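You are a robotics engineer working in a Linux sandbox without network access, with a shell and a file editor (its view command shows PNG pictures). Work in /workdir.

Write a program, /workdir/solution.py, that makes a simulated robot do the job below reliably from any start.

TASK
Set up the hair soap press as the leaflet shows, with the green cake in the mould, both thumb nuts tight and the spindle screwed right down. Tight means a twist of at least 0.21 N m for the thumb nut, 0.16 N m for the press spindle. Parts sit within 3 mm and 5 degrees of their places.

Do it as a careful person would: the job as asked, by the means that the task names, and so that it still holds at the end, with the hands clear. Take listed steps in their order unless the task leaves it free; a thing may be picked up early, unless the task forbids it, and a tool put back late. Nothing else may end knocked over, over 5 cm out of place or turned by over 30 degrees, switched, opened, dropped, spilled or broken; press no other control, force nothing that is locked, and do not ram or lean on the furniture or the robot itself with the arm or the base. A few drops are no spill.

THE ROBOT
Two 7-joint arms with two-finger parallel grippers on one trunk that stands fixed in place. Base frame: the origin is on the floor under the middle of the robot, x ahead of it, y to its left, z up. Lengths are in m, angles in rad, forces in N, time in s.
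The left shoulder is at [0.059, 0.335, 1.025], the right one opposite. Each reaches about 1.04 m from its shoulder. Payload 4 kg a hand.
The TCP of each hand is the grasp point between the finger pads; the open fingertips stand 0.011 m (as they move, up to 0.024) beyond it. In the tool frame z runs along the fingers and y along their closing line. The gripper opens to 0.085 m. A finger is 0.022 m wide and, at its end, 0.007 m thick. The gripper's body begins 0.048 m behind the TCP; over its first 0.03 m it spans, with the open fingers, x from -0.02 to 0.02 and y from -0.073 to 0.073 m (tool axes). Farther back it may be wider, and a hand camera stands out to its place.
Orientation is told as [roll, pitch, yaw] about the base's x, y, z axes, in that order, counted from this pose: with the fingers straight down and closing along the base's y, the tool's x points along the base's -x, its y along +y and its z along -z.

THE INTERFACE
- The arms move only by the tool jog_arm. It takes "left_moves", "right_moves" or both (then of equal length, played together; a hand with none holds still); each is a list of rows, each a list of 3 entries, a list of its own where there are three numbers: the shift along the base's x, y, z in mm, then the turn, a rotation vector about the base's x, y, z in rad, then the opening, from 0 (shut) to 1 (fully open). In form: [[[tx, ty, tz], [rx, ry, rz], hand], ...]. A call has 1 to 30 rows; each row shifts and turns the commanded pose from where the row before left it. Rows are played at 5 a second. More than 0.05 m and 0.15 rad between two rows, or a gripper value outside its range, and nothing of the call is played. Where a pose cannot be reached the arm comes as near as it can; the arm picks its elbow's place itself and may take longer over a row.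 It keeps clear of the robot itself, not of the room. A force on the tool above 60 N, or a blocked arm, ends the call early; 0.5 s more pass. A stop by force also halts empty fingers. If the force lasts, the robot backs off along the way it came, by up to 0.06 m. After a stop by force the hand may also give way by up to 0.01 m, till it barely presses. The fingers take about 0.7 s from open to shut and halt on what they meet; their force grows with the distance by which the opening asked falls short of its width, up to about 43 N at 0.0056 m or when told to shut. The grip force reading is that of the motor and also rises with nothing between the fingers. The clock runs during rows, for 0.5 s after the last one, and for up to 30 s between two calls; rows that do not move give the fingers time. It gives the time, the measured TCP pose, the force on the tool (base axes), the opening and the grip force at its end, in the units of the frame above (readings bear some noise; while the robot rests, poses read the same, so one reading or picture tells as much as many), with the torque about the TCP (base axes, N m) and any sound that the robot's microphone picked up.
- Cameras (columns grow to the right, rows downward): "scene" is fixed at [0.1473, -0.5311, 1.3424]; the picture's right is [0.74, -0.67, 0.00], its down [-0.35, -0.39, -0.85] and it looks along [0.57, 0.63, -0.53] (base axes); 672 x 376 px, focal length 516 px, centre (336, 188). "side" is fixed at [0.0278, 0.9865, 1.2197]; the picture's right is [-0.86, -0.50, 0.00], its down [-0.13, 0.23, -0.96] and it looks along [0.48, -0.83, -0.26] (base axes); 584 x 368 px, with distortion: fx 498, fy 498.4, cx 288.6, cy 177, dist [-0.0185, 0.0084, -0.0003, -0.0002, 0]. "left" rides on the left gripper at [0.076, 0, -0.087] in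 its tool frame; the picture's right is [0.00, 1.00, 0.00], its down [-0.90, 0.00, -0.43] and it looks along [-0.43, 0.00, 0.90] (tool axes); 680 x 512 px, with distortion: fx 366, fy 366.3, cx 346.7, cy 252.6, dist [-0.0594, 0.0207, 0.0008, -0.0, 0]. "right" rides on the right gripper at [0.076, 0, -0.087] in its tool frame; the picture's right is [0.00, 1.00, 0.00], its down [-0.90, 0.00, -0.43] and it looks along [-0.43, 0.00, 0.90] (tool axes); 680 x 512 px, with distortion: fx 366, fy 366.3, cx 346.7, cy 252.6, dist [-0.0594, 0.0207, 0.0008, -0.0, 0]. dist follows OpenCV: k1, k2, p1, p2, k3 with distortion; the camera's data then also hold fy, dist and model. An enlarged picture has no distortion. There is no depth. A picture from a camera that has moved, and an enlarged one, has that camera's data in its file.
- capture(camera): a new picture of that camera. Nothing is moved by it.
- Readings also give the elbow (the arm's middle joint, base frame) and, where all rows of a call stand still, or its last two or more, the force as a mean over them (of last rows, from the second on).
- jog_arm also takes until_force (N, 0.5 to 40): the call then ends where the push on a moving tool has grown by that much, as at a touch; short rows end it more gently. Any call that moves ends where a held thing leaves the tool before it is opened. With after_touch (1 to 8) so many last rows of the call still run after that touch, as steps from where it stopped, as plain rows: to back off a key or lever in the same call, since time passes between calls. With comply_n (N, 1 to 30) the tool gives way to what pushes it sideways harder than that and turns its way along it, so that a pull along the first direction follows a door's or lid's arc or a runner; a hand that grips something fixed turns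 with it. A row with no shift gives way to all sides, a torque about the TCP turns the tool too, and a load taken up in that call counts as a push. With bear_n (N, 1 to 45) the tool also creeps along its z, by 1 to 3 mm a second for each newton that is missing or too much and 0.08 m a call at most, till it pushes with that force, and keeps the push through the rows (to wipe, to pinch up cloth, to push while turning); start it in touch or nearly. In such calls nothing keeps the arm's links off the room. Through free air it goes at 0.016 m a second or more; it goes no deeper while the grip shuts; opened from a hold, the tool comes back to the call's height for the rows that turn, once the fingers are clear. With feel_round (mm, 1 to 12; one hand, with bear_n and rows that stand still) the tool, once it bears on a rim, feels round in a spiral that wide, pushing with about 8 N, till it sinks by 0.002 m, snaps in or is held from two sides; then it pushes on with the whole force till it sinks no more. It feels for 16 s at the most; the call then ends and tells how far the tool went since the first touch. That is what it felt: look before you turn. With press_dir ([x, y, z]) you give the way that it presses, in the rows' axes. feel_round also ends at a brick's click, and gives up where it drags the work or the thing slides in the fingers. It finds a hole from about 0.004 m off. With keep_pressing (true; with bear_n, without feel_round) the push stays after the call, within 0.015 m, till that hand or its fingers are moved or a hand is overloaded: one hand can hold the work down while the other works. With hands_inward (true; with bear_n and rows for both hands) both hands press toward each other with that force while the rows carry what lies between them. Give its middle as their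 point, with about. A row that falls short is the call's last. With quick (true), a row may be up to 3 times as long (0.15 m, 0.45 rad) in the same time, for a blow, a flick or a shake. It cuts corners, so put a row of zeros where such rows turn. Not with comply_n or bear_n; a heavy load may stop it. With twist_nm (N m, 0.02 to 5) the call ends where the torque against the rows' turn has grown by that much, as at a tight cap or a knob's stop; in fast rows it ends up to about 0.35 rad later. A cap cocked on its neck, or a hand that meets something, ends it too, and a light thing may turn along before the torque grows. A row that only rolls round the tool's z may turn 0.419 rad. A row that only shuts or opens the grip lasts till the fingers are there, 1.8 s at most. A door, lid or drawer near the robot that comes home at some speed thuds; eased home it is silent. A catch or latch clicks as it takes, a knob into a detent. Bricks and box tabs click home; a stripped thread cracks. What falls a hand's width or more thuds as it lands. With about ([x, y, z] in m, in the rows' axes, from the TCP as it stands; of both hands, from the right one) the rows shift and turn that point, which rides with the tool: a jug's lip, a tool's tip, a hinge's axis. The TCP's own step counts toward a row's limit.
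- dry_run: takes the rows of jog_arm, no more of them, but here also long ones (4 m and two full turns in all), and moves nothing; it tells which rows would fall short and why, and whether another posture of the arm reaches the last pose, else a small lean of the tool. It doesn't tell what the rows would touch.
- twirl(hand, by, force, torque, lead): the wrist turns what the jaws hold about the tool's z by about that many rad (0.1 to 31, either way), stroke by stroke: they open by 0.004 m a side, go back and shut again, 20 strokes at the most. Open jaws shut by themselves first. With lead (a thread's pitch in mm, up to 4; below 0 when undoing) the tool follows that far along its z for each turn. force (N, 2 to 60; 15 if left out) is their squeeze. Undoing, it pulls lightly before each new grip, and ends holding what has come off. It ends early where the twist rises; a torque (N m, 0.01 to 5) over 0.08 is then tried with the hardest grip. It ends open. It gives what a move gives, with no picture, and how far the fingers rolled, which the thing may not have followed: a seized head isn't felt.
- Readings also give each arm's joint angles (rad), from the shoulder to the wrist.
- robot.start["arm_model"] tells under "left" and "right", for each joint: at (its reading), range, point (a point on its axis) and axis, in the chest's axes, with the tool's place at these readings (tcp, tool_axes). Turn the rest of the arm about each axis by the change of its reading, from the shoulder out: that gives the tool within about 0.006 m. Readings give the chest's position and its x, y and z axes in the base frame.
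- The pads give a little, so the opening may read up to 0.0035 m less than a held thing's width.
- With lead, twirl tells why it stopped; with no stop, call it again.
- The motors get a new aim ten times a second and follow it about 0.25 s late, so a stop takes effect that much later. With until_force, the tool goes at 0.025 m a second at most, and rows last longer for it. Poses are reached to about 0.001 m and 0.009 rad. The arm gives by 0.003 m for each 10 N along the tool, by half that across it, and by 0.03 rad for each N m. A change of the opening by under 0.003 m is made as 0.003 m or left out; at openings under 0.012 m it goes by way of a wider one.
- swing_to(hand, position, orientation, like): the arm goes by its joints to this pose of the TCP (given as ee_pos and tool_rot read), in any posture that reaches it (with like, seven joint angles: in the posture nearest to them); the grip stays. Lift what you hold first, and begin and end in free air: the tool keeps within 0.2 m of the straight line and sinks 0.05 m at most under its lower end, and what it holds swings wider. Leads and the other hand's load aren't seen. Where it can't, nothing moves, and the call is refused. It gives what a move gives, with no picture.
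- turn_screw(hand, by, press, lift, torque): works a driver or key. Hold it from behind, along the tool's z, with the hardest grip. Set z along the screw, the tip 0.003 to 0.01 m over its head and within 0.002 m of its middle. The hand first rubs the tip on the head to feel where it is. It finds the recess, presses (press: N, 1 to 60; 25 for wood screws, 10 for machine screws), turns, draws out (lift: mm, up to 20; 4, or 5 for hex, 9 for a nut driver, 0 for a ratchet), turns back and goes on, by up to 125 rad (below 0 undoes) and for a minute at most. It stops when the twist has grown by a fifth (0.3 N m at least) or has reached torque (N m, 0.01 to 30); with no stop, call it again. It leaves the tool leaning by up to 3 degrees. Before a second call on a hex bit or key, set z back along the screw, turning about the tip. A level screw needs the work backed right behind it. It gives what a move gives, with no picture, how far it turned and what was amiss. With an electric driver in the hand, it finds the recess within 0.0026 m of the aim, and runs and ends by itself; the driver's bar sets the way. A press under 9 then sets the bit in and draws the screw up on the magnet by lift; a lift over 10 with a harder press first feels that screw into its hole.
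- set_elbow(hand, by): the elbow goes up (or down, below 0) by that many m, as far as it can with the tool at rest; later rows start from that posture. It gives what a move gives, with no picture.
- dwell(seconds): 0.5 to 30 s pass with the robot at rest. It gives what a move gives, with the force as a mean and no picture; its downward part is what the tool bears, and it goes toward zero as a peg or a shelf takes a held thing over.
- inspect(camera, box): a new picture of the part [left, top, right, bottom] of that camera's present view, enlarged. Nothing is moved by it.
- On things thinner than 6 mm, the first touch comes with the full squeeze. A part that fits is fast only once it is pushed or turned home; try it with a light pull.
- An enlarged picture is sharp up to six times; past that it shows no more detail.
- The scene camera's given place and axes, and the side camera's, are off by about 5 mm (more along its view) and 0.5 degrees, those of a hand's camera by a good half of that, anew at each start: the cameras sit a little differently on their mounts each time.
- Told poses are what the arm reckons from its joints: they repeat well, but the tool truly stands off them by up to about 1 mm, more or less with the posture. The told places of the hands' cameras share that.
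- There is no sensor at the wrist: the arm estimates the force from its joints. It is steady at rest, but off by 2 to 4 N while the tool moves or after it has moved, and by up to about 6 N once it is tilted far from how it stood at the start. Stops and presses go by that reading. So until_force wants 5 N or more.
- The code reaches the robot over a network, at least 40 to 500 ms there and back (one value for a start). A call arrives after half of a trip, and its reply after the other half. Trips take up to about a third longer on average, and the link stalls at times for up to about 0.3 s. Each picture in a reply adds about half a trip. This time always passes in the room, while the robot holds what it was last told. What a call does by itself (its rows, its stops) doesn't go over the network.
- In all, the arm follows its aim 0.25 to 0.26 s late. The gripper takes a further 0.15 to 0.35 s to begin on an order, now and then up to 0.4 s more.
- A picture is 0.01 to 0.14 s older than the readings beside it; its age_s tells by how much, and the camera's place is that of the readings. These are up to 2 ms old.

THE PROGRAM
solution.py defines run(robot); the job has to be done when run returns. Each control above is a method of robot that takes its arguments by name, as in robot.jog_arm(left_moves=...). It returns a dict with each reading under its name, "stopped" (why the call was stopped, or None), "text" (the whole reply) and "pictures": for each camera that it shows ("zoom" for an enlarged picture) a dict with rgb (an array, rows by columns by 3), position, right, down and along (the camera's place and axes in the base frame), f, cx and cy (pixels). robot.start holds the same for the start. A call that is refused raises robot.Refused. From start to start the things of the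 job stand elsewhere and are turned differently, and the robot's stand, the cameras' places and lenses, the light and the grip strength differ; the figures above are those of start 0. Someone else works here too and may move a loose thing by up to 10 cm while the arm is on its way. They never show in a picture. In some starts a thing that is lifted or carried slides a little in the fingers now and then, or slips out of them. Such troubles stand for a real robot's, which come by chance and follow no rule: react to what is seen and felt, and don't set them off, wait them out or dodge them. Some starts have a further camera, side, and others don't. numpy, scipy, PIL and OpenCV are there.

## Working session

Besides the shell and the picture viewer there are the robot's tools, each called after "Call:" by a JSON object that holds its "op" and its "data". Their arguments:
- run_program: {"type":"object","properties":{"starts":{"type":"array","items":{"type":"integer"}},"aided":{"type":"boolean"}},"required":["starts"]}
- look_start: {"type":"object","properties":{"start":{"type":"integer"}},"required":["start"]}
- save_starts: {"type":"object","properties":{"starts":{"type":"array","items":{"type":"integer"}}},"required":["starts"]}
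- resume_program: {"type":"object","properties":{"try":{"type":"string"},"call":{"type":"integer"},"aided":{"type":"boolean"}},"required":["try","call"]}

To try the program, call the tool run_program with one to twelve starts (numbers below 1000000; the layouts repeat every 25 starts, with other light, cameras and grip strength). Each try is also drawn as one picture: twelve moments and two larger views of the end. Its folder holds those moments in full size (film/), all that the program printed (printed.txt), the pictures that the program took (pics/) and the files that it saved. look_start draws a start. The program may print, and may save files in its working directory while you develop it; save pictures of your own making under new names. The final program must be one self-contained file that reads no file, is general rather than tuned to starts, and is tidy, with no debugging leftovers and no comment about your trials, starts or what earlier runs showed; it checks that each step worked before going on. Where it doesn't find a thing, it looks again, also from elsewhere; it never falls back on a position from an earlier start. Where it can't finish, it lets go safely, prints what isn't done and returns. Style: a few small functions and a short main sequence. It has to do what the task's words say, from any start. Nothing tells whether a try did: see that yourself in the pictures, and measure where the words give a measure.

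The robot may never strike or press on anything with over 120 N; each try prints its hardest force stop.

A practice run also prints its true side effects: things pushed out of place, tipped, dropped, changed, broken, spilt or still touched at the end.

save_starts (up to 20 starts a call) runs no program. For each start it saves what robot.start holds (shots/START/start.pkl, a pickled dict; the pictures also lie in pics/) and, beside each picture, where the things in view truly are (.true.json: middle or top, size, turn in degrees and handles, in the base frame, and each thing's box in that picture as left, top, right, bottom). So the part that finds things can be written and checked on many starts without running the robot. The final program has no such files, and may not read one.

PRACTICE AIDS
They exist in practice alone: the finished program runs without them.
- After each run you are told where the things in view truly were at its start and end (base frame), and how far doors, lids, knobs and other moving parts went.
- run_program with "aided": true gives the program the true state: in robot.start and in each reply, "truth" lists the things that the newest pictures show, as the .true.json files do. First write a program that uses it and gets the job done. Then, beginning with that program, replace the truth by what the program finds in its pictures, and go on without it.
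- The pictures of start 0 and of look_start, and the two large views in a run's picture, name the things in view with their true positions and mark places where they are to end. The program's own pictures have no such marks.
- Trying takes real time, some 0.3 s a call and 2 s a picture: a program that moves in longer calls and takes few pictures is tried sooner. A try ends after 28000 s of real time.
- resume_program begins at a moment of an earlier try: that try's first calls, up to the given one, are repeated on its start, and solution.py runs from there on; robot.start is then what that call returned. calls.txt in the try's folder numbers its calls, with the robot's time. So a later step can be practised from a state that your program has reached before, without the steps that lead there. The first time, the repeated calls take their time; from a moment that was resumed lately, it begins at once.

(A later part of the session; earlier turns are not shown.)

```bash
cd /workdir; cat dev/sum.sh; V=1 dev/sum.sh 054_start47 | head -150
```

```text
#!/bin/bash
# short digest of runs
for d in "$@"; do echo "#### $d"; awk '
/^  stroke/ {s=s" "$2($4==1?"!":""); next}
/the torque grew/ {next}
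/joints/ {j++; if (j<3) print substr($0,1,130); next}
/^base|^survey|^put cost|neighbour|^calibrated|^measure|^again|^near|^width|^load|^PUT|^ON PRESS/ {if (ENVIRON["V"]) {if (s) print "strokes"s; s=""; print substr($0,1,130)}; next}
{if (s) print "strokes"s; s=""; print substr($0,1,($1=="TRUE"?330:150))}' $(ls /workdir/runs/$d/log.txt /workdir/runs/$d/printed.txt 2>/dev/null | head -1); done
#### 054_start47
calibrated left 0.8052932643890381
calibrated right 0.8210772933959961
survey press base 0.59 [717  79 809] tilt 0.0 err [ 0.4 -0.5  0.8] tilt 0
survey press bridge 0.87 [593  69 761] tilt 0.0 err [ 0.1 -0.4  0.4] tilt 0
survey flower die 0.78 [566 242 764] tilt 0.0 err [ 0.8 -0.6  0.7] tilt 0
survey press piston 0.59 [767 342 769] tilt 17.9 err [-1.1 -1.7  0.7] tilt 19
survey soap cake 0.58 [639 337 761] tilt 17.0 err [-0.2 -1.3  0.3] tilt 17
survey mould ring 0.71 [710 233 776] tilt 0.0 err [-0.3 -0.9  0.2] tilt 0
survey thumb nut 0.78 [ 612 -128  762] tilt 0.0 err [ 0.3 -0.3  0.6] tilt 0
survey thumb nut 0.77 [661 -47 761] tilt 0.0 err [-0.3 -0.1  0.5] tilt 0
survey parts stand 0.83 [752 -99 767] tilt 0.0 err [-0.3  0.2  1.5] tilt 0
survey press spindle 0.38 [830 -77 775] tilt 91.0 err [0.  0.4 0.1] tilt 90
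survey shampoo bar 0.79 [ 640 -240  752] tilt 0.0 err [ 1.9 -0.  -3. ] tilt 0
survey hair oil carton 0.76 [ 760 -235  754] tilt 0.0 err [ 1.6  0.3 -1.7] tilt 0
=== checkpoint 1 calls 20 time 33.3 real 219 cpu 37
measure flower die 0.72 [566 243 763] tilt 0.0 err [ 0.7 -0.1 -0.1] tilt 0
plan flower die cost 0.25 left grip 1 lean 12 tilt 0 -> 0 [ -3.12 -11.59  -4.79] [ -6.92  -9.8  -13.83] [0.72 0.08 0.76]
base press base 0.74 [718  79 808] tilt 0.0 err [ 0.6 -0.   0.5] tilt 0 rel [ 0.5 -0.2 -0.3] yaw 0.16
again 0.83 flower die 0.68 [566 243 763] tilt 0.0 err [ 0.7  0.1 -0.1] tilt 0 rel [-0.1  0.1 -0. ] yaw -0.75
width 0.0486 tool error [ 0.35 -0.34  0.02] grip 27.4
put cost 0.01 [ -6.89  -9.82 -13.7 ]
load load 0.39 shift [-0.07  0.01  0.34] tilt [-0.16 -0.09 -0.03] width 0.0486  TRUE [0.01 0.14 0.11] tilt 0 vs 0.2
near press base 0.85 [718  79 808] tilt 0.0 err [ 0.7 -0.5  0.5] tilt 0 rel [-0.5 -0.1  0. ] yaw -0.36
put cost 0.01 [ -7.    -9.86 -14.77]
   [stop 41] stopped in row 20 (left hand): the held thing left the tool; the commanded pose is now the measured one
Trouble: the left arm was stopped on its way.
base press base 0.72 [718  79 808] tilt 0.0 err [ 0.8 -0.2  0.3] tilt 0 rel [ 0.3 -0.1 -0.1] yaw 0.34
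ON PRESS flower die 0.74 [718  79 772] tilt 0.0 err [-0.  -0.3 -0. ] tilt 0 rel [-0.2 -0.2  8.6] yaw 0.12
=== checkpoint 2 calls 48 time 113.8 real 256 cpu 42
measure mould ring 0.85 [710 234 776] tilt 0.0 err [-0.1 -0.4  0. ] tilt 0
plan mould ring cost 0.25 left grip 1 lean 12 tilt 0 -> 0 [ -1.94 -11.84  -0.5 ] [ -6.89  -9.82 -13.8 ] [0.72 0.08 0.77]
again 1.00 mould ring 0.61 [710 234 776] tilt 0.0 err [ 0.1 -0.2  0. ] tilt 0 rel [ 0.2  0.1 -0. ] yaw -0.01
width 0.0581 tool error [0.02 0.   0.41] grip 27.0
put cost 0.01 [ -6.89  -9.82 -13.8 ]
load load 0.77 shift [0.02 0.01 0.62] tilt [0.22 0.08 0.05] width 0.0581  TRUE [-0.1  -0.16 -0.29] tilt 0 vs 0.2
near flower die 0.72 [718  79 772] tilt 0.0 err [-0.4 -0.3  0.4] tilt 0 rel [ 0.   0.4 -0. ] yaw -0.00
put cost 0.01 [ -7.03  -9.63 -13.79]
PUT False [ 0.03 -0.29 -0.56] [-2.8 -1.6  0.3]
base press base 0.66 [718  79 808] tilt 0.0 err [0.6 0.  0.3] tilt 0 rel [ 0.1 -0.2 -0.1] yaw -0.16
ON PRESS mould ring 0.89 [718  78 793] tilt 0.0 err [-0.  -0.7 -0.5] tilt 0 rel [-0.7 -0.3 16.1] yaw 0.12
=== checkpoint 3 calls 70 time 154.9 real 282 cpu 46
measure soap cake 0.61 [639 338 761] tilt 14.6 err [ 0.3  0.  -0.4] tilt 17
plan soap cake cost 0.24 left grip 1 lean 12 tilt 15 -> 0 [-14.18 -12.79   1.61] [ -5.11 -10.86  -3.95] [0.72 0.08 0.81]
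again 1.00 soap cake 0.63 [639 338 761] tilt 14.6 err [ 0.2  0.2 -0.4] tilt 17 rel [0.1 0.1 0. ] yaw -0.10
width 0.0437 tool error [-0.52  0.85 -0.55] grip 26.9
put cost 0.00 [ -5.11 -10.86  -3.96]
load load 0.73 shift [0.28 0.07 0.13] tilt [-0.16 -0.03 -0.03] width 0.0437  TRUE [ 0.51 -0.35 -0.61] tilt 1 vs 0.2
near mould ring 0.88 [718  78 793] tilt 0.0 err [-0.4 -1.2  0.4] tilt 0 rel [-0.5  0.5 -0. ] yaw 0.00
put cost 0.00 [ -4.53 -11.15  -1.6 ]
PUT False [ 0.2  -0.16 -2.05] [-0.4  1.6  0.5]
base press base 0.65 [718  79 808] tilt 0.0 err [ 0.5 -0.3  0.2] tilt 0 rel [ 0.2 -0.4 -0.1] yaw 0.01
ON PRESS soap cake 0.77 [718  79 789] tilt 0.0 err [ 1.  -0.2 -3.1] tilt 0 rel [ 0.1 -0.4 24.5] yaw 1.42
=== checkpoint 4 calls 92 time 195.8 real 311 cpu 50
measure press piston 0.63 [768 344 767] tilt 19.4 err [ 0.4 -0.4 -1. ] tilt 19
plan press piston cost 0.24 left grip 1 lean 12 tilt 19 -> 0 [-18.55 -13.55   2.78] [ -5.11 -10.86  -3.89] [0.72 0.08 0.8 ]
again 1.00 press piston 0.71 [768 344 767] tilt 19.4 err [ 0.  -0.2 -1. ] tilt 19 rel [0.2 0.  0.1] yaw 3.58
width 0.0217 tool error [ 0.79 -0.6  -0.36] grip 26.6
put cost 0.00 [ -5.11 -10.86  -3.88]
load load 0.68 shift [ 0.19 -0.3  -0.37] tilt [0.   0.08 0.  ] width 0.0217  TRUE [-0.09 -0.47 -1.29] tilt 1 vs 0.1
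near mould ring 0.87 [717  78 793] tilt 0.0 err [-0.6  0.2  0.4] tilt 0 rel [ 0.2  0.5 -0. ] yaw 0.00
put cost 0.00 [ -5.12 -10.76  -4.05]
PUT False [0.25 0.05 0.16] [-0.5 -1.1  2.3]
base press base 0.61 [718  79 809] tilt 0.0 err [ 0.7 -0.2  0.5] tilt 0 rel [-0.2 -0.7  0.3] yaw 0.11
ON PRESS press piston 0.80 [717  77 820] tilt 0.0 err [ 0.2 -0.6  1.5] tilt 0 rel [-1.3  0.6 50.4] yaw -0.34
=== checkpoint 5 calls 114 time 236.1 real 346 cpu 53
TRUE {'base': [[0.0, 0.0, 0.0, 0]], 'die': [[1.0, 0.0, -36.0, 0]], 'ring': [[1.0, -1.0, -15.0, 0]], 'cake': [[0.0, 0.0, -16.0, 0]], 'piston': [[0.0, -1.0, 11.0, 0]], 'board': [[65.0, 5.0, -59.0, 0]]}
measure press bridge 0.89 [593  69 761] tilt 0.0 err [-0.  -0.5 -0.2] tilt 0
plan press bridge cost 0.87 left grip 1 lean 12 tilt 0 -> 0 [-11.96  -0.97 -58.93] [-11.96  -1.02 -63.97] [0.72 0.08 0.84]
again 1.00 press bridge 0.89 [593  68 761] tilt 0.0 err [-0.2 -0.6 -0. ] tilt 0 rel [-0.1  0.2 -0. ] yaw 0.03
width 0.0319 tool error [ 0.08  1.04 -0.1 ] grip 26.8
put cost 0.40 [-11.96  -1.02 -64.04]
load load 0.79 shift [-0.47  0.1   0.59] tilt [-0.38  0.02 -0.08] width 0.0319  TRUE [-0.26 -0.11 -0.26] tilt 1 vs 0.4
near press base 0.68 [718  79 809] tilt 0.0 err [0.8 0.  0.5] tilt 0 rel [ 0.3 -0.1  0. ] yaw -0.26
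put cost 0.37 [-11.91  -1.28 -64.67]
PUT False [ 0.12 -0.12 -1.11] [-1.5  0.  -0.3]
base press base 0.51 [717  79 808] tilt 0.0 err [ 0.4 -0.  -0.3] tilt 0 rel [-0.   0.4 -0.8] yaw -0.00
ON PRESS press bridge 0.81 [719  79 845] tilt 0.0 err [ 0.6 -0.1 -1. ] tilt 0 rel [-0.2 -1.2 84.1] yaw -0.04
=== checkpoint 6 calls 136 time 277.1 real 384 cpu 57
measure thumb nut 0.84 [661 -47 761] tilt 0.0 err [ 0.1  0.2 -0. ] tilt 0
plan thumb nut cost 0.56 left grip 1 lean 12 tilt 0 -> 0 [  4.95 -10.93  57.02] [ -3.18 -11.57   0.57] [0.71 0.15 0.86]
measure thumb nut 0.84 [661 -47 761] tilt 0.0 err [-0.4 -0.4  0.3] tilt 0
plan thumb nut cost 0.57 left grip 1 lean 12 tilt 0 -> 0 [  5.02 -10.9   57.43] [ -3.18 -11.57   0.57] [0.71 0.15 0.86]
again 1.00 thumb nut 0.62 [661 -47 761] tilt 0.0 err [-0.1  0.2  0.3] tilt 0 rel [-0.6 -0.2 -0. ] yaw -0.17
width 0.0277 tool error [-0.14  1.05  0.41] grip 26.8
   [stop 154] stopped in row 5 (left hand): the held thing left the tool; the commanded pose is now the measured one
Trouble: the left arm was stopped on its way.
base press base 0.44 [718  79 807] tilt 0.0 err [ 0.8 -0.3 -0.6] tilt 0 rel [-0.3 -0.4 -0.3] yaw 0.29
ON PRESS thumb nut 0.21 [706 147 867] tilt 27.0 err [ 45.1 195.1 106.4] tilt 0 rel [ 72.3   5.1 107.6] yaw -4.39
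Trouble: the thumb nut is not on the press.
survey press base 0.23 [717  79 808] tilt 0.0 err [ 0.5 -0.3  0. ] tilt 0
survey parts stand 0.85 [752 -98 766] tilt 0.0 err [0.2 0.6 0.4] tilt 0
survey press spindle 0.35 [830 -77 774] tilt 95.9 err [ 0.1  0.1 -0.7] tilt 90
survey shampoo bar 0.78 [ 638 -240  755] tilt 0.0 err [ 0.   0.5 -0.1] tilt 0
survey hair oil carton 0.75 [ 758 -235  756] tilt 0.0 err [ 0.2  0.5 -0.3] tilt 0
survey thumb nut 0.93 [661 -48 761] tilt 0.0 err [-0.2  0.4  0. ] tilt 0
survey thumb nut 0.97 [ 612 -128  761] tilt 0.0 err [ 0.4 -0.3 -0.3] tilt 0
measure thumb nut 1.03 [661 -48 762] tilt 0.0 err [0.1 0.4 0.7] tilt 0
plan thumb nut cost 0.61 right grip 2 lean 24 tilt 0 -> 0 [ 11.23 -21.21   2.28] [ 13.69 -19.72  -1.89] [0.71 0.15 0.86]
base press base 0.45 [718  80 808] tilt 0.0 err [1.2 0.7 0.3] tilt 0 rel [ 0.9 -0.8  0.3] yaw -0.08
again 1.00 thumb nut 0.91 [661 -47 762] tilt 0.0 err [0.3 0.6 0.7] tilt 0 rel [ 0.2 -0.2 -0. ] yaw 0.00
width 0.0277 tool error [-0.38 -0.25  0.48] grip 27.2
put cost 0.19 [ 13.66 -19.73  -1.99]
   [stop 193] stopped in row 10 (right hand): the held thing left the tool; the commanded pose is now the measured one
   [193 jog_arm] heard: thud
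Trouble: the right arm was stopped on its way.
base press base 0.31 [718  80 809] tilt 0.0 err [1.1 0.5 0.8] tilt 0 rel [-0.2  0.   0.4] yaw -0.12
ON PRESS thumb nut 0.23 [710 149 857] tilt 25.9 err [28.3 50.6 78.2] tilt 36 rel [72.5  2.3 95.9] yaw 3.59
Trouble: the thumb nut is not on the press.
survey press base 0.21 [718  79 808] tilt 0.0 err [ 0.7 -0.2 -0.2] tilt 0
survey parts stand 0.84 [752 -99 766] tilt 0.0 err [0.4 0.4 0.2] tilt 0
survey press spindle 0.44 [830 -77 776] tilt 90.5 err [-0.1 -0.3  0.5] tilt 90
survey shampoo bar 0.78 [ 639 -240  754] tilt 0.0 err [ 1.1  0.  -0.9] tilt 0
survey hair oil carton 0.75 [ 758 -235  757] tilt 0.0 err [0.  0.3 0.5] tilt 0
survey thumb nut 0.95 [ 612 -128  761] tilt 0.0 err [ 0.4 -0.2 -0.1] tilt 0
survey thumb nut 0.66 [681  99 776] tilt 180.0 err [-1.1  1.3 -3.5] tilt 36
measure thumb nut 0.54 [680  99 779] tilt 14.8 err [-2.4  1.   0.2] tilt 36
plan thumb nut cost 0.97 left grip 4 lean 48 tilt 15 -> 0 [-39.77 -44.38 -10.02] [-12.76 -46.27   0.53] [0.71 0.15 0.86]
base press base 0.42 [718  79 807] tilt 0.0 err [ 0.9 -0.3 -0.5] tilt 0 rel [-0.1 -0.3 -0.3] yaw 0.28
again 1.00 thumb nut 0.47 [679 100 779] tilt 14.8 err [-2.7  1.8  0.2] tilt 36 rel [0.8 0.2 0.2] yaw -0.95
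width 0.0285 tool error [-0.03  0.09 -0.84] grip 27.0
put cost 0.00 [-12.53 -46.34   0.83]
load load 0.50 shift [ 2.38 -0.03  3.18] tilt [ 2.36 27.06  2.63] width 0.0285  TRUE [ 1.36 -0.37  3.02] tilt 26 vs 0.3
put cost 0.00 [-10.01 -17.38  -3.78]
load load 0.71 shift [ 0.34  0.02 -0.46] tilt [ 0.02 -0.17 -0.  ] width 0.0285  TRUE [-0.63 -0.19 -0.36] tilt 4 vs 0.2
near press base 0.43 [718  79 807] tilt 0.0 err [ 0.6 -0.2 -0.5] tilt 0 rel [0.1 0.3 0. ] yaw -0.16
Trouble: the press has been moved.
DOWN False [ 0.18  0.03 -0.08] [-0.6  0.6  4.8]
base press base 0.35 [718  78 807] tilt 0.0 err [ 0.5 -0.6 -0.5] tilt 0 rel [-0.4  0.4 -0. ] yaw 0.14
ON PRESS thumb nut 0.26 [704 137 902] tilt 8.6 err [ 20.9  39.2 121.6] tilt 42 rel [ 59.9   9.5 141. ] yaw -0.19
Trouble: the thumb nut is not on the press.
survey press base 0.26 [717  79 809] tilt 0.0 err [ 0.2 -0.   0.7] tilt 0
survey parts stand 0.85 [752 -98 766] tilt 0.0 err [0.4 0.8 0.3] tilt 0
survey press spindle 0.32 [830 -77 774] tilt 96.0 err [ 0.3  0.5 -0.8] tilt 90
survey shampoo bar 0.78 [ 639 -239  754] tilt 0.0 err [ 0.8  0.5 -1.2] tilt 0
survey hair oil carton 0.75 [ 759 -234  755] tilt 0.0 err [ 0.6  0.7 -0.7] tilt 0
survey thumb nut 0.98 [ 613 -128  761] tilt 0.0 err [ 0.5  0.  -0.2] tilt 0
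survey thumb nut 0.65 [682  99 774] tilt 180.0 err [-1.1  0.9 -5.6] tilt 42
measure thumb nut 0.64 [683  98 781] tilt 36.1 err [-0.1 -0.3  1. ] tilt 42
plan thumb nut cost 0.49 left grip 2 lean 24 tilt 36 -> 0 [-35.97 -47.93 -10.74] [ -6.26 -23.17   0.85] [0.71 0.15 0.86]
base press base 0.32 [717  78 808] tilt 0.0 err [ 0.4 -0.5 -0.3] tilt 0 rel [-0.5 -0.2 -1. ] yaw -0.02
again 1.00 thumb nut 0.51 [682  98 781] tilt 36.1 err [-0.8  0.3  1. ] tilt 42 rel [0.7 0.1 0.5] yaw -0.95
width 0.0281 tool error [ 0.33  0.62 -0.43] grip 26.5
put cost 0.00 [ -6.26 -23.17   0.86]
load load 0.58 shift [-2.62  0.16  3.11] tilt [-0.33  0.11 -0.15] width 0.0281  TRUE [-0.51  0.08  1.4 ] tilt 6 vs 0.4
near press base 0.28 [719  79 808] tilt 0.0 err [ 1.7 -0.2 -0.3] tilt 0 rel [ 0.3 -1.3  0. ] yaw -0.10
Trouble: the press has been moved.
DOWN False [0.69 0.75 0.39] [-2.3  1.4  3.2]
base press base 0.33 [717  79 808] tilt 0.0 err [ 0.3 -0.4 -0.2] tilt 0 rel [0.1 0.1 0.2] yaw 0.10
ON PRESS thumb nut 0.20 [716 148 876] tilt 26.1 err [32.1 49.2 95.6] tilt 46 rel [ 72.1  -3.2 115.3] yaw -10.34
```

```bash
cd /workdir; V=1 dev/sum.sh 054_start47 | sed -n '150,300p'; ls runs/054_start47 runs/054_start47/film; ls runs/054_start47/pics | wc -l
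```

```text
ON PRESS thumb nut 0.20 [716 148 876] tilt 26.1 err [32.1 49.2 95.6] tilt 46 rel [ 72.1  -3.2 115.3] yaw -10.34
Trouble: the thumb nut is not on the press.
survey press base 0.25 [718  79 808] tilt 0.0 err [ 0.7 -0.1  0.4] tilt 0
survey parts stand 0.84 [752 -99 767] tilt 0.0 err [0.3 0.5 0.6] tilt 0
survey press spindle 0.43 [830 -78 776] tilt 91.4 err [ 0.2 -0.6  0.8] tilt 90
survey shampoo bar 0.79 [ 639 -240  753] tilt 0.0 err [ 1.5  0.1 -2.3] tilt 0
survey hair oil carton 0.76 [ 759 -235  755] tilt 0.0 err [ 0.9  0.4 -1. ] tilt 0
survey thumb nut 0.96 [ 612 -128  761] tilt 0.0 err [ 0.5 -0.   0.2] tilt 0
survey thumb nut 0.58 [682 100 777] tilt 180.0 err [-1.7  0.8 -3.4] tilt 46
measure thumb nut 0.44 [682  99 778] tilt 0.0 err [-2.4  0.5 -1.6] tilt 46
plan thumb nut cost 1.79 right grip 4 lean 48 tilt 0 -> 0 [-23.79 -41.69 -65.41] [ 27.32 -39.47  -1.97] [0.71 0.15 0.86]
measure thumb nut 0.54 [684 100 779] tilt 34.1 err [-0.   0.6 -0.6] tilt 46
plan thumb nut cost 1.28 right grip 3 lean 36 tilt 34 -> 0 [-32.04 -61.28 -53.06] [ 20.49 -29.6   -1.97] [0.71 0.15 0.86]
base press base 0.34 [718  80 808] tilt 0.0 err [0.9 0.5 0.5] tilt 0 rel [ 0.6 -0.3  0.1] yaw -0.07
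   [322 joints right] [ 1.18  1.23  0.32  0.85  0.97  1.25 -1.78] elbow [0.2171, 0.0351, 1.1628]
again 1.00 thumb nut 0.60 [683  99 779] tilt 34.1 err [-0.6  0.2 -0.6] tilt 46 rel [0.1 0.8 0.1] yaw -0.96
   [325 joints right] [ 1.12  1.43  0.32  0.77  1.    1.18 -1.89] elbow [0.246, 0.0428, 1.0811]
width 0.0277 tool error [0.25 0.72 0.04] grip 27.0
put cost 0.00 [ 20.46 -29.62  -2.06]
load load 0.68 shift [-0.27 -0.1   1.57] tilt [-0.03  4.66 -0.03] width 0.0277  TRUE [0.86 0.59 0.96] tilt 12 vs 0.1
put cost 0.00 [ 17.85 -25.76  -2.04]
load load 0.75 shift [ 0.35 -0.01 -0.55] tilt [-0.17 -0.23 -0.1 ] width 0.0277  TRUE [ 1.03 -0.35 -1.02] tilt 7 vs 0.3
near press base 0.28 [718  79 808] tilt 0.0 err [ 0.8 -0.1  0.5] tilt 0 rel [-0.6  0.2  0. ] yaw 0.04
Trouble: the press has been moved.
DOWN False [-1.02  0.    0.99] [-4.2  1.   1.8]
base press base 0.36 [718  79 807] tilt 0.0 err [ 1.3  0.3 -0.5] tilt 0 rel [-0.2 -0.4 -1. ] yaw 0.16
ON PRESS thumb nut 0.21 [722 150 870] tilt 27.9 err [37.8 50.7 89.9] tilt 42 rel [ 72.  -11.8 110.1] yaw 4.37
Trouble: the thumb nut is not on the press.
survey press base 0.27 [718  79 808] tilt 0.0 err [ 0.9 -0.3 -0.1] tilt 0
survey parts stand 0.85 [753 -99 766] tilt 0.0 err [0.6 0.5 0.5] tilt 0
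survey press spindle 0.35 [833 -60 771] tilt 90.7 err [ 2.6 16.8 -4.1] tilt 90
survey shampoo bar 0.78 [ 639 -240  754] tilt 0.0 err [ 1.   0.4 -1. ] tilt 0
survey hair oil carton 0.76 [ 759 -235  756] tilt 0.0 err [ 0.6  0.3 -0.2] tilt 0
survey thumb nut 0.98 [ 613 -128  761] tilt 0.0 err [ 0.8 -0.2 -0.3] tilt 0
survey thumb nut 0.65 [682 100 777] tilt 180.0 err [-2.2  0.7 -2.8] tilt 42
measure thumb nut 0.55 [682  99 772] tilt 0.0 err [-2.5  0.3 -7.8] tilt 42
Trouble: no grip reaches both the thumb nut and its place.
base press base 0.34 [717  79 807] tilt 0.0 err [ 0.5 -0.5 -0.9] tilt 0 rel [-0.1  0.4 -0.8] yaw 0.17
ON PRESS thumb nut 0.21 [718 150 873] tilt 25.4 err [34.1 50.6 93.2] tilt 42 rel [ 73.7  -7.2 113.6] yaw -2.81
Trouble: the thumb nut is not on the press.
survey press base 0.25 [718  79 809] tilt 0.0 err [ 0.7 -0.4  0.6] tilt 0
survey parts stand 0.84 [752 -99 767] tilt 0.0 err [0.3 0.2 0.7] tilt 0
survey press spindle 0.43 [831 -78 775] tilt 91.3 err [ 0.7 -0.6  0.4] tilt 90
survey shampoo bar 0.79 [ 640 -240  753] tilt 0.0 err [ 1.7 -0.2 -1.7] tilt 0
survey hair oil carton 0.76 [ 759 -235  756] tilt 0.0 err [0.9 0.2 0. ] tilt 0
survey thumb nut 0.95 [ 613 -128  761] tilt 0.0 err [ 0.7 -0.3  0.1] tilt 0
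survey thumb nut 0.78 [683  99 780] tilt 33.2 err [-0.9 -0.3  0.1] tilt 42
measure thumb nut 0.57 [684  98 780] tilt 36.5 err [-0.4 -0.5 -0.2] tilt 42
plan thumb nut cost 0.72 left grip 3 lean 36 tilt 37 -> 0 [-39.88 -60.36  -8.44] [ -9.5  -34.73   0.67] [0.71 0.15 0.86]
base press base 0.33 [717  78 807] tilt 0.0 err [ 0.4 -0.7 -0.8] tilt 0 rel [-0.3  0.4 -1.4] yaw 0.24
again 1.00 thumb nut 0.72 [683  99 780] tilt 36.5 err [-1.2 -0.1 -0.2] tilt 42 rel [0.7 0.3 0.5] yaw -0.89
width 0.0281 tool error [-0.55  0.18  0.15] grip 26.9
put cost 0.00 [ -9.35 -34.76   0.96]
load load 0.80 shift [-0.71  0.03  1.02] tilt [-0.08  0.13 -0.05] width 0.0281  TRUE [0.49 0.08 0.34] tilt 6 vs 0.2
near press base 0.26 [716  79 807] tilt 0.0 err [-0.7 -0.4 -0.8] tilt 0 rel [0.5 1.1 0. ] yaw 0.67
Trouble: the press has been moved.
DOWN False [0.16 0.07 0.07] [-0.5  1.3  3.2]
base press base 0.36 [717  78 807] tilt 0.0 err [ 0.5 -0.8 -0.6] tilt 0 rel [-0.1 -0.1  0.2] yaw -0.09
ON PRESS thumb nut 0.24 [703 139 902] tilt 25.1 err [ 19.5  40.3 121.7] tilt 45 rel [ 64.6  10.3 141.7] yaw -9.45
Trouble: the thumb nut is not on the press.
survey press base 0.28 [717  79 808] tilt 0.0 err [ 0.4 -0.4  0.2] tilt 0
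survey parts stand 0.85 [752 -99 766] tilt 0.0 err [0.3 0.3 0.4] tilt 0
survey press spindle 0.34 [829 -77 775] tilt 96.0 err [-0.8 -0.1  0.3] tilt 90
survey shampoo bar 0.78 [ 639 -240  754] tilt 0.0 err [ 0.9  0.2 -0.9] tilt 0
survey hair oil carton 0.75 [ 758 -235  756] tilt 0.0 err [ 0.4  0.3 -0.3] tilt 0
survey thumb nut 0.97 [ 612 -128  761] tilt 0.0 err [ 0.4 -0.4 -0.1] tilt 0
survey thumb nut 0.65 [682  99 777] tilt 180.0 err [-2.1  0.3 -3.3] tilt 45
measure thumb nut 0.60 [683  99 780] tilt 36.1 err [-0.6 -0.5  0.4] tilt 45
plan thumb nut cost 0.85 left grip 1 lean 12 tilt 36 -> 0 [-28.74 -38.55 -10.92] [ -3.16 -11.58   0.68] [0.71 0.15 0.86]
base press base 0.34 [717  79 807] tilt 0.0 err [ 0.4 -0.2 -0.5] tilt 0 rel [ 0.2 -0.  -0.7] yaw 0.31
again 1.00 thumb nut 0.41 [684  99 780] tilt 36.1 err [-0.2 -0.3  0.4] tilt 45 rel [-0.2 -0.7 -0.2] yaw 3.84
width 0.0281 tool error [-0.63  0.31  0.19] grip 26.7
put cost 0.00 [ -3.1  -11.59   0.99]
load load 0.60 shift [ 1.03 -0.03 -0.52] tilt [-0.23 10.28 -0.05] width 0.0281  TRUE [ 0.2  -0.23  0.16] tilt 9 vs 0.2
put cost 0.00 [-0.19 -1.66  1.36]
load load 0.71 shift [ 0.15 -0.   -0.2 ] tilt [-0.05  0.05 -0.  ] width 0.0281  TRUE [-1.07 -0.37  0.6 ] tilt 2 vs 0.1
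near press base 0.33 [717  79 807] tilt 0.0 err [ 0.3 -0.2 -0.5] tilt 0 rel [-0.   0.1  0. ] yaw -0.47
Trouble: the press has been moved.
DOWN True [ 0.36 -0.25  0.7 ] [ 0.8 -0.3  2.2]
base press base 0.32 [717  79 807] tilt 0.0 err [ 0.3  0.  -0.5] tilt 0 rel [0.2 0.1 0. ] yaw -0.21
ON PRESS thumb nut 0.20 [717 148 874] tilt 15.5 err [32.8 50.4 92.8] tilt 51 rel [ 70.9  -4.4 113.4] yaw -4.84
Trouble: the thumb nut is not on the press.
survey press base 0.24 [718  78 808] tilt 0.0 err [ 0.6 -0.6  0.3] tilt 0
survey parts stand 0.84 [752 -99 767] tilt 0.0 err [ 0.1 -0.   0.5] tilt 0
survey press spindle 0.44 [830 -77 775] tilt 90.1 err [ 0.1 -0.4  0.1] tilt 90
survey shampoo bar 0.78 [ 639 -240  753] tilt 0.0 err [ 1.1 -0.3 -1.6] tilt 0
survey hair oil carton 0.76 [ 758 -235  756] tilt 0.0 err [ 0.2  0.  -0.3] tilt 0
survey thumb nut 0.95 [ 612 -128  761] tilt 0.0 err [ 0.3 -0.4 -0.1] tilt 0
survey thumb nut 0.55 [684  98 777] tilt 164.3 err [-0.5 -0.1 -3.9] tilt 51
measure thumb nut 0.44 [681 100 776] tilt 0.0 err [-3.   1.6 -5.2] tilt 51
plan thumb nut cost 1.50 right grip 4 lean 48 tilt 0 -> 0 [-23.96 -41.59 -65.67] [ 27.34 -39.45  -1.92] [0.71 0.15 0.86]
measure thumb nut 0.44 [685  99 777] tilt 0.0 err [ 0.9  0.9 -4.2] tilt 51
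plan thumb nut cost 2.02 right grip 9 lean 75 tilt 0 -> 0 [-37.14 -65.16 -65.7 ] [ 37.5  -64.95 -21.5 ] [0.56 0.28 0.75]
base press base 0.34 [718  79 808] tilt 0.0 err [ 1.2  0.4 -0.3] tilt 0 rel [ 1.  -0.7 -0.5] yaw -0.14
again 1.00 thumb nut 0.20 [681 100 777] tilt 0.0 err [-3.1  2.3 -4.2] tilt 51 rel [ 4.  -1.4  0. ] yaw -0.09
Trouble: the thumb nut has been moved.
base press base 0.39 [718  79 808] tilt 0.0 err [1.2 0.1 0.1] tilt 0 rel [-0.3  0.   0.4] yaw 0.05
ON PRESS thumb nut 0.21 [722 149 870] tilt 27.1 err [37.7 51.3 89.5] tilt 51 rel [ 71.9 -11.5 109.9] yaw 4.19
Trouble: the thumb nut is not on the press.
survey press base 0.27 [718  79 808] tilt 0.0 err [ 0.9 -0.4 -0.1] tilt 0
survey parts stand 0.85 [753 -99 766] tilt 0.0 err [ 1.   0.3 -0.2] tilt 0
survey press spindle 0.37 [830 -77 774] tilt 96.0 err [-0.  -0.  -0.9] tilt 90
survey shampoo bar 0.79 [ 639 -240  753] tilt 0.0 err [ 1.   0.  -1.5] tilt 0
survey hair oil carton 0.75 [ 759 -235  755] tilt 0.0 err [ 1.5  0.  -1.4] tilt 0
survey thumb nut 0.97 [ 613 -128  760] tilt 0.0 err [ 0.8 -0.4 -0.8] tilt 0
survey thumb nut 0.58 [682  99 778] tilt 180.0 err [-1.6  0.6 -3.1] tilt 51
measure thumb nut 0.35 [681 100 790] tilt 180.0 err [-2.8  1.7  8.9] tilt 51
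Trouble: the thumb nut is not where it was.
base press base 0.34 [718  78 807] tilt 0.0 err [ 1.  -0.7 -0.6] tilt 0 rel [-0.3 -0.1 -0.4] yaw -0.35
ON PRESS thumb nut 0.23 [718 149 874] tilt 25.6 err [34.1 51.1 93.2] tilt 51 rel [ 73.5  -6.2 114.3] yaw -3.99
Trouble: the thumb nut is not on the press.
survey press base 0.25 [718  78 808] tilt 0.0 err [ 0.7 -0.7  0.4] tilt 0
survey parts stand 0.83 [752 -99 767] tilt 0.0 err [-0.3 -0.2  1.4] tilt 0
survey press spindle 0.44 [831 -78 775] tilt 90.8 err [ 0.7 -0.9 -0.1] tilt 90
survey shampoo bar 0.78 [ 639 -240  753] tilt 0.0 err [ 1.2 -0.4 -1.9] tilt 0
survey hair oil carton 0.76 [ 758 -235  756] tilt 0.0 err [ 0.5 -0.1 -0.4] tilt 0
survey thumb nut 0.95 [ 613 -128  761] tilt 0.0 err [ 0.5 -0.5 -0.2] tilt 0
survey thumb nut 0.55 [683  98 777] tilt 180.0 err [-1.4  0.4 -4.1] tilt 51
Stopped: the thumb nut is not in its place. Not done: thumb nut, thumb nut, press spindle.
=== checkpoint 6 calls 536 time 1369.5 real 2082 cpu 888
runs/054_start47:
calls.txt
film
film.png
k000_survey.pkl
k001_measure.pkl
k002_press.pkl
k004_again.pkl
k005_load.pkl
k008_near.pkl
k009_press.pkl
k011_measure.pkl
k013_again.pkl
k014_load.pkl
k017_near.pkl
k018_press.pkl
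k020_measure.pkl
k022_again.pkl
k023_load.pkl
k026_near.pkl
k027_press.pkl
k029_measure.pkl
k031_again.pkl
k032_load.pkl
k035_near.pkl
k036_press.pkl
k038_measure.pkl
k040_again.pkl
k041_load.pkl
k044_near.pkl
k045_press.pkl
k047_measure.pkl
k048_measure.pkl
k050_again.pkl
k051_press.pkl
k053_survey.pkl
k054_measure.pkl
k055_press.pkl
k057_again.pkl
k058_press.pkl
k060_survey.pkl
k061_measure.pkl
k062_press.pkl
k064_again.pkl
k065_load.pkl
k067_load.pkl
k070_near.pkl
k071_press.pkl
k073_survey.pkl
k074_measure.pkl
k075_press.pkl
k077_again.pkl
k078_load.pkl
k081_near.pkl
k082_press.pkl
k084_survey.pkl
k085_measure.pkl
k086_measure.pkl
k087_press.pkl
k089_again.pkl
k090_load.pkl
k092_load.pkl
k095_near.pkl
k096_press.pkl
k098_survey.pkl
k099_measure.pkl
k100_press.pkl
k102_survey.pkl
k103_measure.pkl
k104_press.pkl
k106_again.pkl
k107_load.pkl
k110_near.pkl
k111_press.pkl
k113_survey.pkl
k114_measure.pkl
k115_press.pkl
k117_again.pkl
k118_load.pkl
k120_load.pkl
k123_near.pkl
k124_press.pkl
k126_survey.pkl
k127_measure.pkl
k128_measure.pkl
k129_press.pkl
k131_again.pkl
k132_press.pkl
k134_survey.pkl
k135_measure.pkl
k137_press.pkl
k139_survey.pkl
log.txt
pics
printed.txt
solution.py
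state1.pkl
state2.pkl
state3.pkl
state4.pkl
state5.pkl
state6.pkl
v003_die.jpg
v006_die.jpg
v007_base.jpg
v010_die.jpg
v012_ring.jpg
v015_ring.jpg
v016_die.jpg
v019_ring.jpg
v021_cake.jpg
v024_cake.jpg
v025_ring.jpg
v028_cake.jpg
v030_piston.jpg
v033_piston.jpg
v034_ring.jpg
v037_piston.jpg
v039_bridge.jpg
v042_bridge.jpg
v043_base.jpg
v046_bridge.jpg
v049_nut.jpg
v052_nut.jpg
v056_nut.jpg
v059_nut.jpg
v063_nut.jpg
v066_nut.jpg
v068_nut.jpg
v069_base.jpg
v072_nut.jpg
v076_nut.jpg
v079_nut.jpg
v080_base.jpg
v083_nut.jpg
v088_nut.jpg
v091_nut.jpg
v093_nut.jpg
v094_base.jpg
v097_nut.jpg
v101_nut.jpg
v105_nut.jpg
v108_nut.jpg
v109_base.jpg
v112_nut.jpg
v116_nut.jpg
v119_nut.jpg
v121_nut.jpg
v122_base.jpg
v125_nut.jpg
v130_nut.jpg
v133_nut.jpg
v136_nut.jpg
v138_nut.jpg

runs/054_start47/film:
00_0s.png
01_72s.png
02_97s.png
03_146s.png
04_206s.png
05_262s.png
06_390s.png
07_500s.png
08_728s.png
09_1054s.png
10_1172s.png
11_1369s.png
340
```

```bash
cd /workdir; cat src/a_head.py src/b_shapes.py
```

```text
"""Sets up the hair soap press: die, ring, cake, piston, bridge, two thumb nuts and the spindle.

Every part is found and measured by fitting a model of its edges to the hand cameras' pictures.
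Lengths are in m and angles in rad. A part's own frame has its origin in the middle of its underside.
"""
from collections import Counter, namedtuple
from contextlib import suppress
from functools import lru_cache
from itertools import combinations, product

import cv2
import numpy as np
from numpy.linalg import norm
from scipy.spatial.transform import Rotation

MM, DEG = 0.001, np.pi / 180
UP = np.array([0.0, 0.0, 1.0])
TABLE_TOP, TABLE_EDGE = 0.745, 0.495


class Trouble(Exception):
    """A step did not work."""


# ---------------------------------------------------------------- poses

class Pose:
    """A rigid motion; `a @ b` chains two of them, or moves the points b."""

    def __init__(self, p=(0, 0, 0), R=np.eye(3)):
        self.p, self.R = np.array(p, float), np.array(R, float)

    def __matmul__(self, other):
        if isinstance(other, Pose):
            return Pose(self @ other.p, self.R @ other.R)
        return np.asarray(other) @ self.R.T + self.p

    def __add__(self, shift):
        return Pose(self.p + shift, self.R)

    @property
    def inv(self):
        R = np.linalg.inv(self.R)
        return Pose(-R @ self.p, R)

    @property
    def axis(self):
        return self.R[:, 2]

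    @property
    def yaw(self):
        return np.arctan2(self.R[1, 0], self.R[0, 0])

    @property
    def tilt(self):
        return np.arccos(np.clip(self.R[2, 2], -1, 1))


def turn(x=0.0, y=0.0, z=0.0):
    return Rotation.from_rotvec([x, y, z]).as_matrix()


def rotation_between(a, b):
    return Rotation.from_matrix(b @ a.T).as_rotvec()


def level(angle):
    return np.array([np.cos(angle), np.sin(angle), 0.0])


def wrap(angle):
    return (angle + np.pi) % (2 * np.pi) - np.pi


def hand_axes(heading, lean):
    """Tool axes with the camera on the side of `heading` and the fingers leaning that way."""
    return turn(z=heading) @ turn(y=-lean) @ np.diag([1.0, -1.0, -1.0])


def grid(*axes):
    return np.stack(np.meshgrid(*axes, indexing="ij"), -1).reshape(-1, len(axes))


# ---------------------------------------------------------------- the things (sizes in mm)

def circle(r, z, x=0.0, lobes=0.0, count=None):
    a = np.linspace(0, 2 * np.pi, (count or int(np.clip(4 * r, 20, 60))) + 1)
    r = r + lobes * np.cos(6 * a)
    return np.c_[x + r * np.cos(a), r * np.sin(a), z + 0 * a]


def line(a, b, step=5.0):
    return np.linspace(a, b, int(norm(np.subtract(b, a)) / step) + 2)


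def rectangle(length, width, z, corner):
    x, y = length / 2, width / 2
    return [edge for s in (1, -1) for edge in (line([corner - x, s * y, z], [x - corner, s * y, z]),
                                               line([s * x, corner - y, z], [s * x, y - corner, z]))]


def anyhow(r, g, b, usual):
    return g >= 0


def red(r, g, b, usual):
    return (r > 1.6 * g) & (r > 1.7 * b)


def lime(r, g, b, usual):
    return (g > 0.95 * r) & (g > 1.3 * b) & (r > 1.15 * b)


def green(r, g, b, usual):
    return (g > 1.08 * r) & (g > 1.04 * b)


def white(r, g, b, usual):
    return (np.minimum(r, b) > 0.72 * np.maximum(r, b)) & (g > np.minimum(1.1 * usual, 225))


def black(r, g, b, usual):
    return (g < 0.33 * usual) | (g < 0.6 * usual) & (g < 1.2 * np.maximum(r, b)) & (r < 1.25 * b)


def yellow(r, g, b, usual):
    return (g > 1.5 * b) & (g > 0.7 * r)


def wooden(r, g, b, usual):
    return (r > 1.12 * b) & (r >= g)


def pink(r, g, b, usual):
    return (r > 1.04 * g) & (b > 0.94 * g)


class Shape:
    """A thing's sharp edges, its upright barrels (x, radius, foot, top, lobes) and a block (length, width, top).

    For the first search it has a round mark (radius, height), a test of its colour and its likely turns; `falls` are
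    the further sets of turns in which it may come to lie when it is dropped.
    """

    def __init__(self, name, edges, barrels=(), block=None, mark=None, tint=anyhow, turns=(np.eye(3),), middle=None,
                 bore=-np.inf, sure=0.42, spots=None, falls=()):
        self.name, self.tint, self.turns, self.falls, self.bore, self.sure = name, tint, turns, falls, bore * MM, sure
        self.points = np.vstack([(e[1:] + e[:-1]) / 2 for e in edges]) * MM
        self.tangents = np.vstack([np.diff(e, axis=0) for e in edges])
        self.tangents /= norm(self.tangents, axis=1, keepdims=True)
        self.barrels = [np.r_[barrel, 0][:5] * MM for barrel in barrels]
        self.block = block and np.array(block) * MM
        self.mark = mark and np.array(mark) * MM
        self.height = self.points[:, 2].max()
        self.middle = UP * (middle * MM if middle else self.height / 2)
        self.radius = norm(self.points - self.middle, axis=1).max()
        self.breadth = self.points[:, 1].max()
        self.spots = self.middle + circle(0.55 * self.breadth, 0, count=6)[1:] if spots is None else spots * MM

    def posed(self, middle, R):
        return Pose(middle - R @ self.middle, R)

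    def resting(self, spot, R):
        """The pose in that turn with the middle over the spot and the lowest point level with it."""
        return Pose(spot - R @ self.middle * (1, 1, 0) - UP * min(0, (self.points @ R[2]).min()), R)

    def hides(self, points, eye):
        """Which points (own frame) the barrels hide from the eye."""
        ray, hidden, skin = eye - points, np.zeros(len(points), bool), 0.4 * MM
        for x, r, foot, top, lobes in self.barrels:
            ends = (np.array([[foot + skin], [top - skin]]) - points[:, 2]) / (ray[:, 2] + 1e-12)
            enter, leave = np.maximum(ends.min(0), 0), ends.max(0)
            offset = points[:, :2] - [x, 0]
            nearest = np.clip(-(offset * ray[:, :2]).sum(1) / (ray[:, :2] ** 2 + 1e-12).sum(1), enter, leave)
            u, v = (offset + nearest[:, None] * ray[:, :2]).T
            hidden |= (leave > enter) & (np.hypot(u, v) < r + lobes * np.cos(6 * np.arctan2(v, u)) - skin)
        exits = points + ray * (self.height * (ray[:, 2:] > 0) - points[:, 2:]) / (ray[:, 2:] + 1e-12)
        return hidden & (np.maximum(norm(points[:, :2], axis=1) - skin, norm(exits[:, :2], axis=1) + skin) > self.bore)

    def outline(self, eye):
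        """The points and tangents of the edges and flanks that show from the eye (own frame)."""
        points, tangents = [self.points], [self.tangents]
        for x, r, foot, top, lobes in self.barrels:
            if np.hypot(eye[0] - x, eye[1]) > max(1.2 * r, 0.2 * abs(eye[2])):
                rim, z = circle(r, 0, x, lobes, 120), np.arange(foot + 1.5 * MM, top - MM, 2 * MM)
                bearing = np.angle(((rim - eye) @ (1, 1j, 0)) / (x - eye @ (1, 1j, 0)))
                for flank in rim[[bearing.argmin(), bearing.argmax()]]:
                    points.append(flank + z[:, None] * UP)
                    tangents.append(np.tile(UP, (len(z), 1)))
        points, tangents = np.vstack(points), np.vstack(tangents)
        shown = ~self.hides(points, eye)
        return points[shown], tangents[shown]


class Thing:
    """A shape at a pose."""

    def __init__(self, shape, pose):
        self.shape, self.pose = shape, pose

    @property
    def middle(self):
        return self.pose @ self.shape.middle

    @property
    def points(self):
        return self.pose @ self.shape.points

    def gaps(self, points):
        """How far each point is outside the thing."""
        points, block = self.pose.inv @ points, self.shape.block
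        gaps = [np.c_[np.hypot(points[:, 0] - x, points[:, 1]) - r - lobes, abs(points[:, 2] - (foot + top) / 2)
                      - (top - foot) / 2] for x, r, foot, top, lobes in self.shape.barrels]
        if block is not None:
            gaps.append(abs(points - UP * block / 2) - block / 2)
        gaps = np.min([norm(np.maximum(gap, 0), axis=1) + np.minimum(gap.max(1), 0) for gap in gaps], axis=0)
        return np.maximum(gaps, self.shape.bore - np.hypot(points[:, 0], points[:, 1]))

    def hides(self, points, eye):
        rays = (eye - points) / norm(eye - points, axis=1, keepdims=True)
        way = points[:, None] + np.arange(0.001, 0.13, 0.005)[:, None] * rays[:, None]
        return (self.gaps(way.reshape(-1, 3)).reshape(len(points), -1) < -0.3 * MM).any(1)


def nearby(things, part, distance=0.2):
    return [thing for thing in things if thing.gaps(part.middle[None])[0] < distance]


def yaws(count, span=np.pi):
    return [turn(z=a) for a in np.arange(count) * span / count]


def tipped(tilt, count):
    return [R @ turn(y=tilt) for R in yaws(count, 2 * np.pi)]


def box(name, length, width, top, corner=1, holes=(), **more):
    edges = rectangle(length, width, top, corner) + [circle(r, top, x) for x, r in holes]
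    spots = grid((-0.4, 0.4), (-0.25, 0.25), [1]) * (length, width, top)
    return Shape(name, edges, block=(length, width, top), spots=spots, **{"turns": yaws(45), **more})


def spindle(knob_edges, lobes):
    return Shape("press spindle", knob_edges + [circle(11, 18), circle(11, 23), circle(3.7, 0.6)],
                 [(0, 3.7, 0.6, 3), (0, 5.6, 3, 18), (0, 11, 18, 23), (0, 6, 23, 38), (0, 20, 40, 52, lobes)],
                 mark=(19, 25), tint=black, turns=[np.eye(3)] + tipped(66 * DEG, 24) + tipped(90 * DEG, 24),
                 falls=[FLIPPED], middle=46, sure=0.22, spots=np.vstack([circle(16, z, count=8)[1:] for z in (41, 51)]))


POST = 70
ASKEW = [np.eye(3)] + tipped(15 * DEG, 8) + tipped(27 * DEG, 8)
LEANING = [R @ turn(z=-Pose(R=R).yaw) for R in ASKEW + tipped(7 * DEG, 8)]
LYING, FLIPPED = tipped(90 * DEG, 48), [R @ turn(x=np.pi) for R in ASKEW]
BASE = Shape("press base",
             rectangle(182.9, 109.2, 13.8, 12) + [circle(30.9, 12.6)]
             + [circle(r, z, x) for x in (POST, -POST) for r, z in ((8, 84.6), (3, 107.6))],
             [(x, *post) for x in (POST, -POST) for post in ((8, 14, 84.6), (3.9, 84.6, 107))],
             block=(184, 110, 14), mark=(30.5, 13), tint=green, turns=yaws(45), middle=13,
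             spots=circle(44, 13, count=6)[1:])
DIE = Shape("flower die", [circle(29.5, 1), circle(29.5, 7.8), circle(24.5, 16.5), circle(23.3, 17.8)],
            [(0, 29.5, 0, 7.8), (0, 24.5, 8, 16.5)], mark=(29.5, 8), tint=white, turns=ASKEW, falls=[FLIPPED])
RING = Shape("mould ring", [circle(29, 0.5), circle(29.05, 43.9), circle(26.2, 43.9)],
             [(0, 29, 0, 43.5)], mark=(28, 44), turns=ASKEW, falls=[LYING[:24]], bore=25)
CAKE = Shape("soap cake", [circle(22.3, 1.2), circle(22, 20)],
             [(0, 22.35, 1, 20)], mark=(22.5, 20), tint=lime, turns=ASKEW, falls=[LYING[:24]])
PISTON = Shape("press piston", [circle(24.4, 0.7), circle(24.4, 15.4), circle(10.6, 30.8)],
               [(0, 24.45, 0, 15.4), (0, 10.8, 16, 30.8)], mark=(24.5, 15), tint=red, turns=ASKEW,
               falls=[LYING[::2], tipped(130 * DEG, 24), FLIPPED])
BRIDGE = box("press bridge", 172, 32, 14, 7, ((0, 6.6), (POST, 4.9), (-POST, 4.9)), mark=(6.6, 14), sure=0.6)
NUT = Shape("thumb nut", [circle(13.55, 14), circle(4.35, 14), circle(13.55, 4.05), circle(8.9, 0), circle(5.15, 0)],
            [(0, 13.9, 4.05, 13.8), (0, 8.9, 0, 4.05)], mark=(14, 13), turns=ASKEW,
            falls=[LYING[::2], FLIPPED[:9]], bore=4.35)
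SPINDLE = spindle([circle(r, z, 0, 0.08 * r, 36) for r, z in ((18.05, 38), (20, 40), (20, 52), (18.05, 54))], 1.6)
PLAIN_SPINDLE = spindle([circle(19.5, z, count=48) for z in (38.5, 53.5)], 0)
BOARD = box("work board", 530, 500, 9, turns=[turn(z=a * DEG) for a in range(-8, 9)])
TABLE = box("table", 900, 2000, 30)
LEAFLET = box("leaflet", 120, 420, 290)
STAND = box("parts stand", 70, 70, 25, 6, [(0, 6.5)], tint=wooden, turns=yaws(24, 90 * DEG))
CARTON = box("hair oil carton", 72, 24, 22, tint=yellow)
BAR = box("shampoo bar", 56, 40, 20, tint=pink)
PADS = Shape("finger pads", [line(*np.multiply(ends, (1, s, 1)), 1.2) for s in (1, -1) for ends in (
    ((10.6, 44.62, -23), (10.6, 44.62, 5)), ((10.6, 49.68, -23), (10.6, 49.68, 5)),
    ((10.6, 45.3, -25.4), (10.6, 49, -25.4)), ((10.6, 45.3, 9.01), (10.6, 49, 9.01)),
    ((-5, 42.55, 11.36), (5, 42.55, 11.36)), ((-10.6, 42.55, -12), (-10.6, 42.55, 5)))])
```

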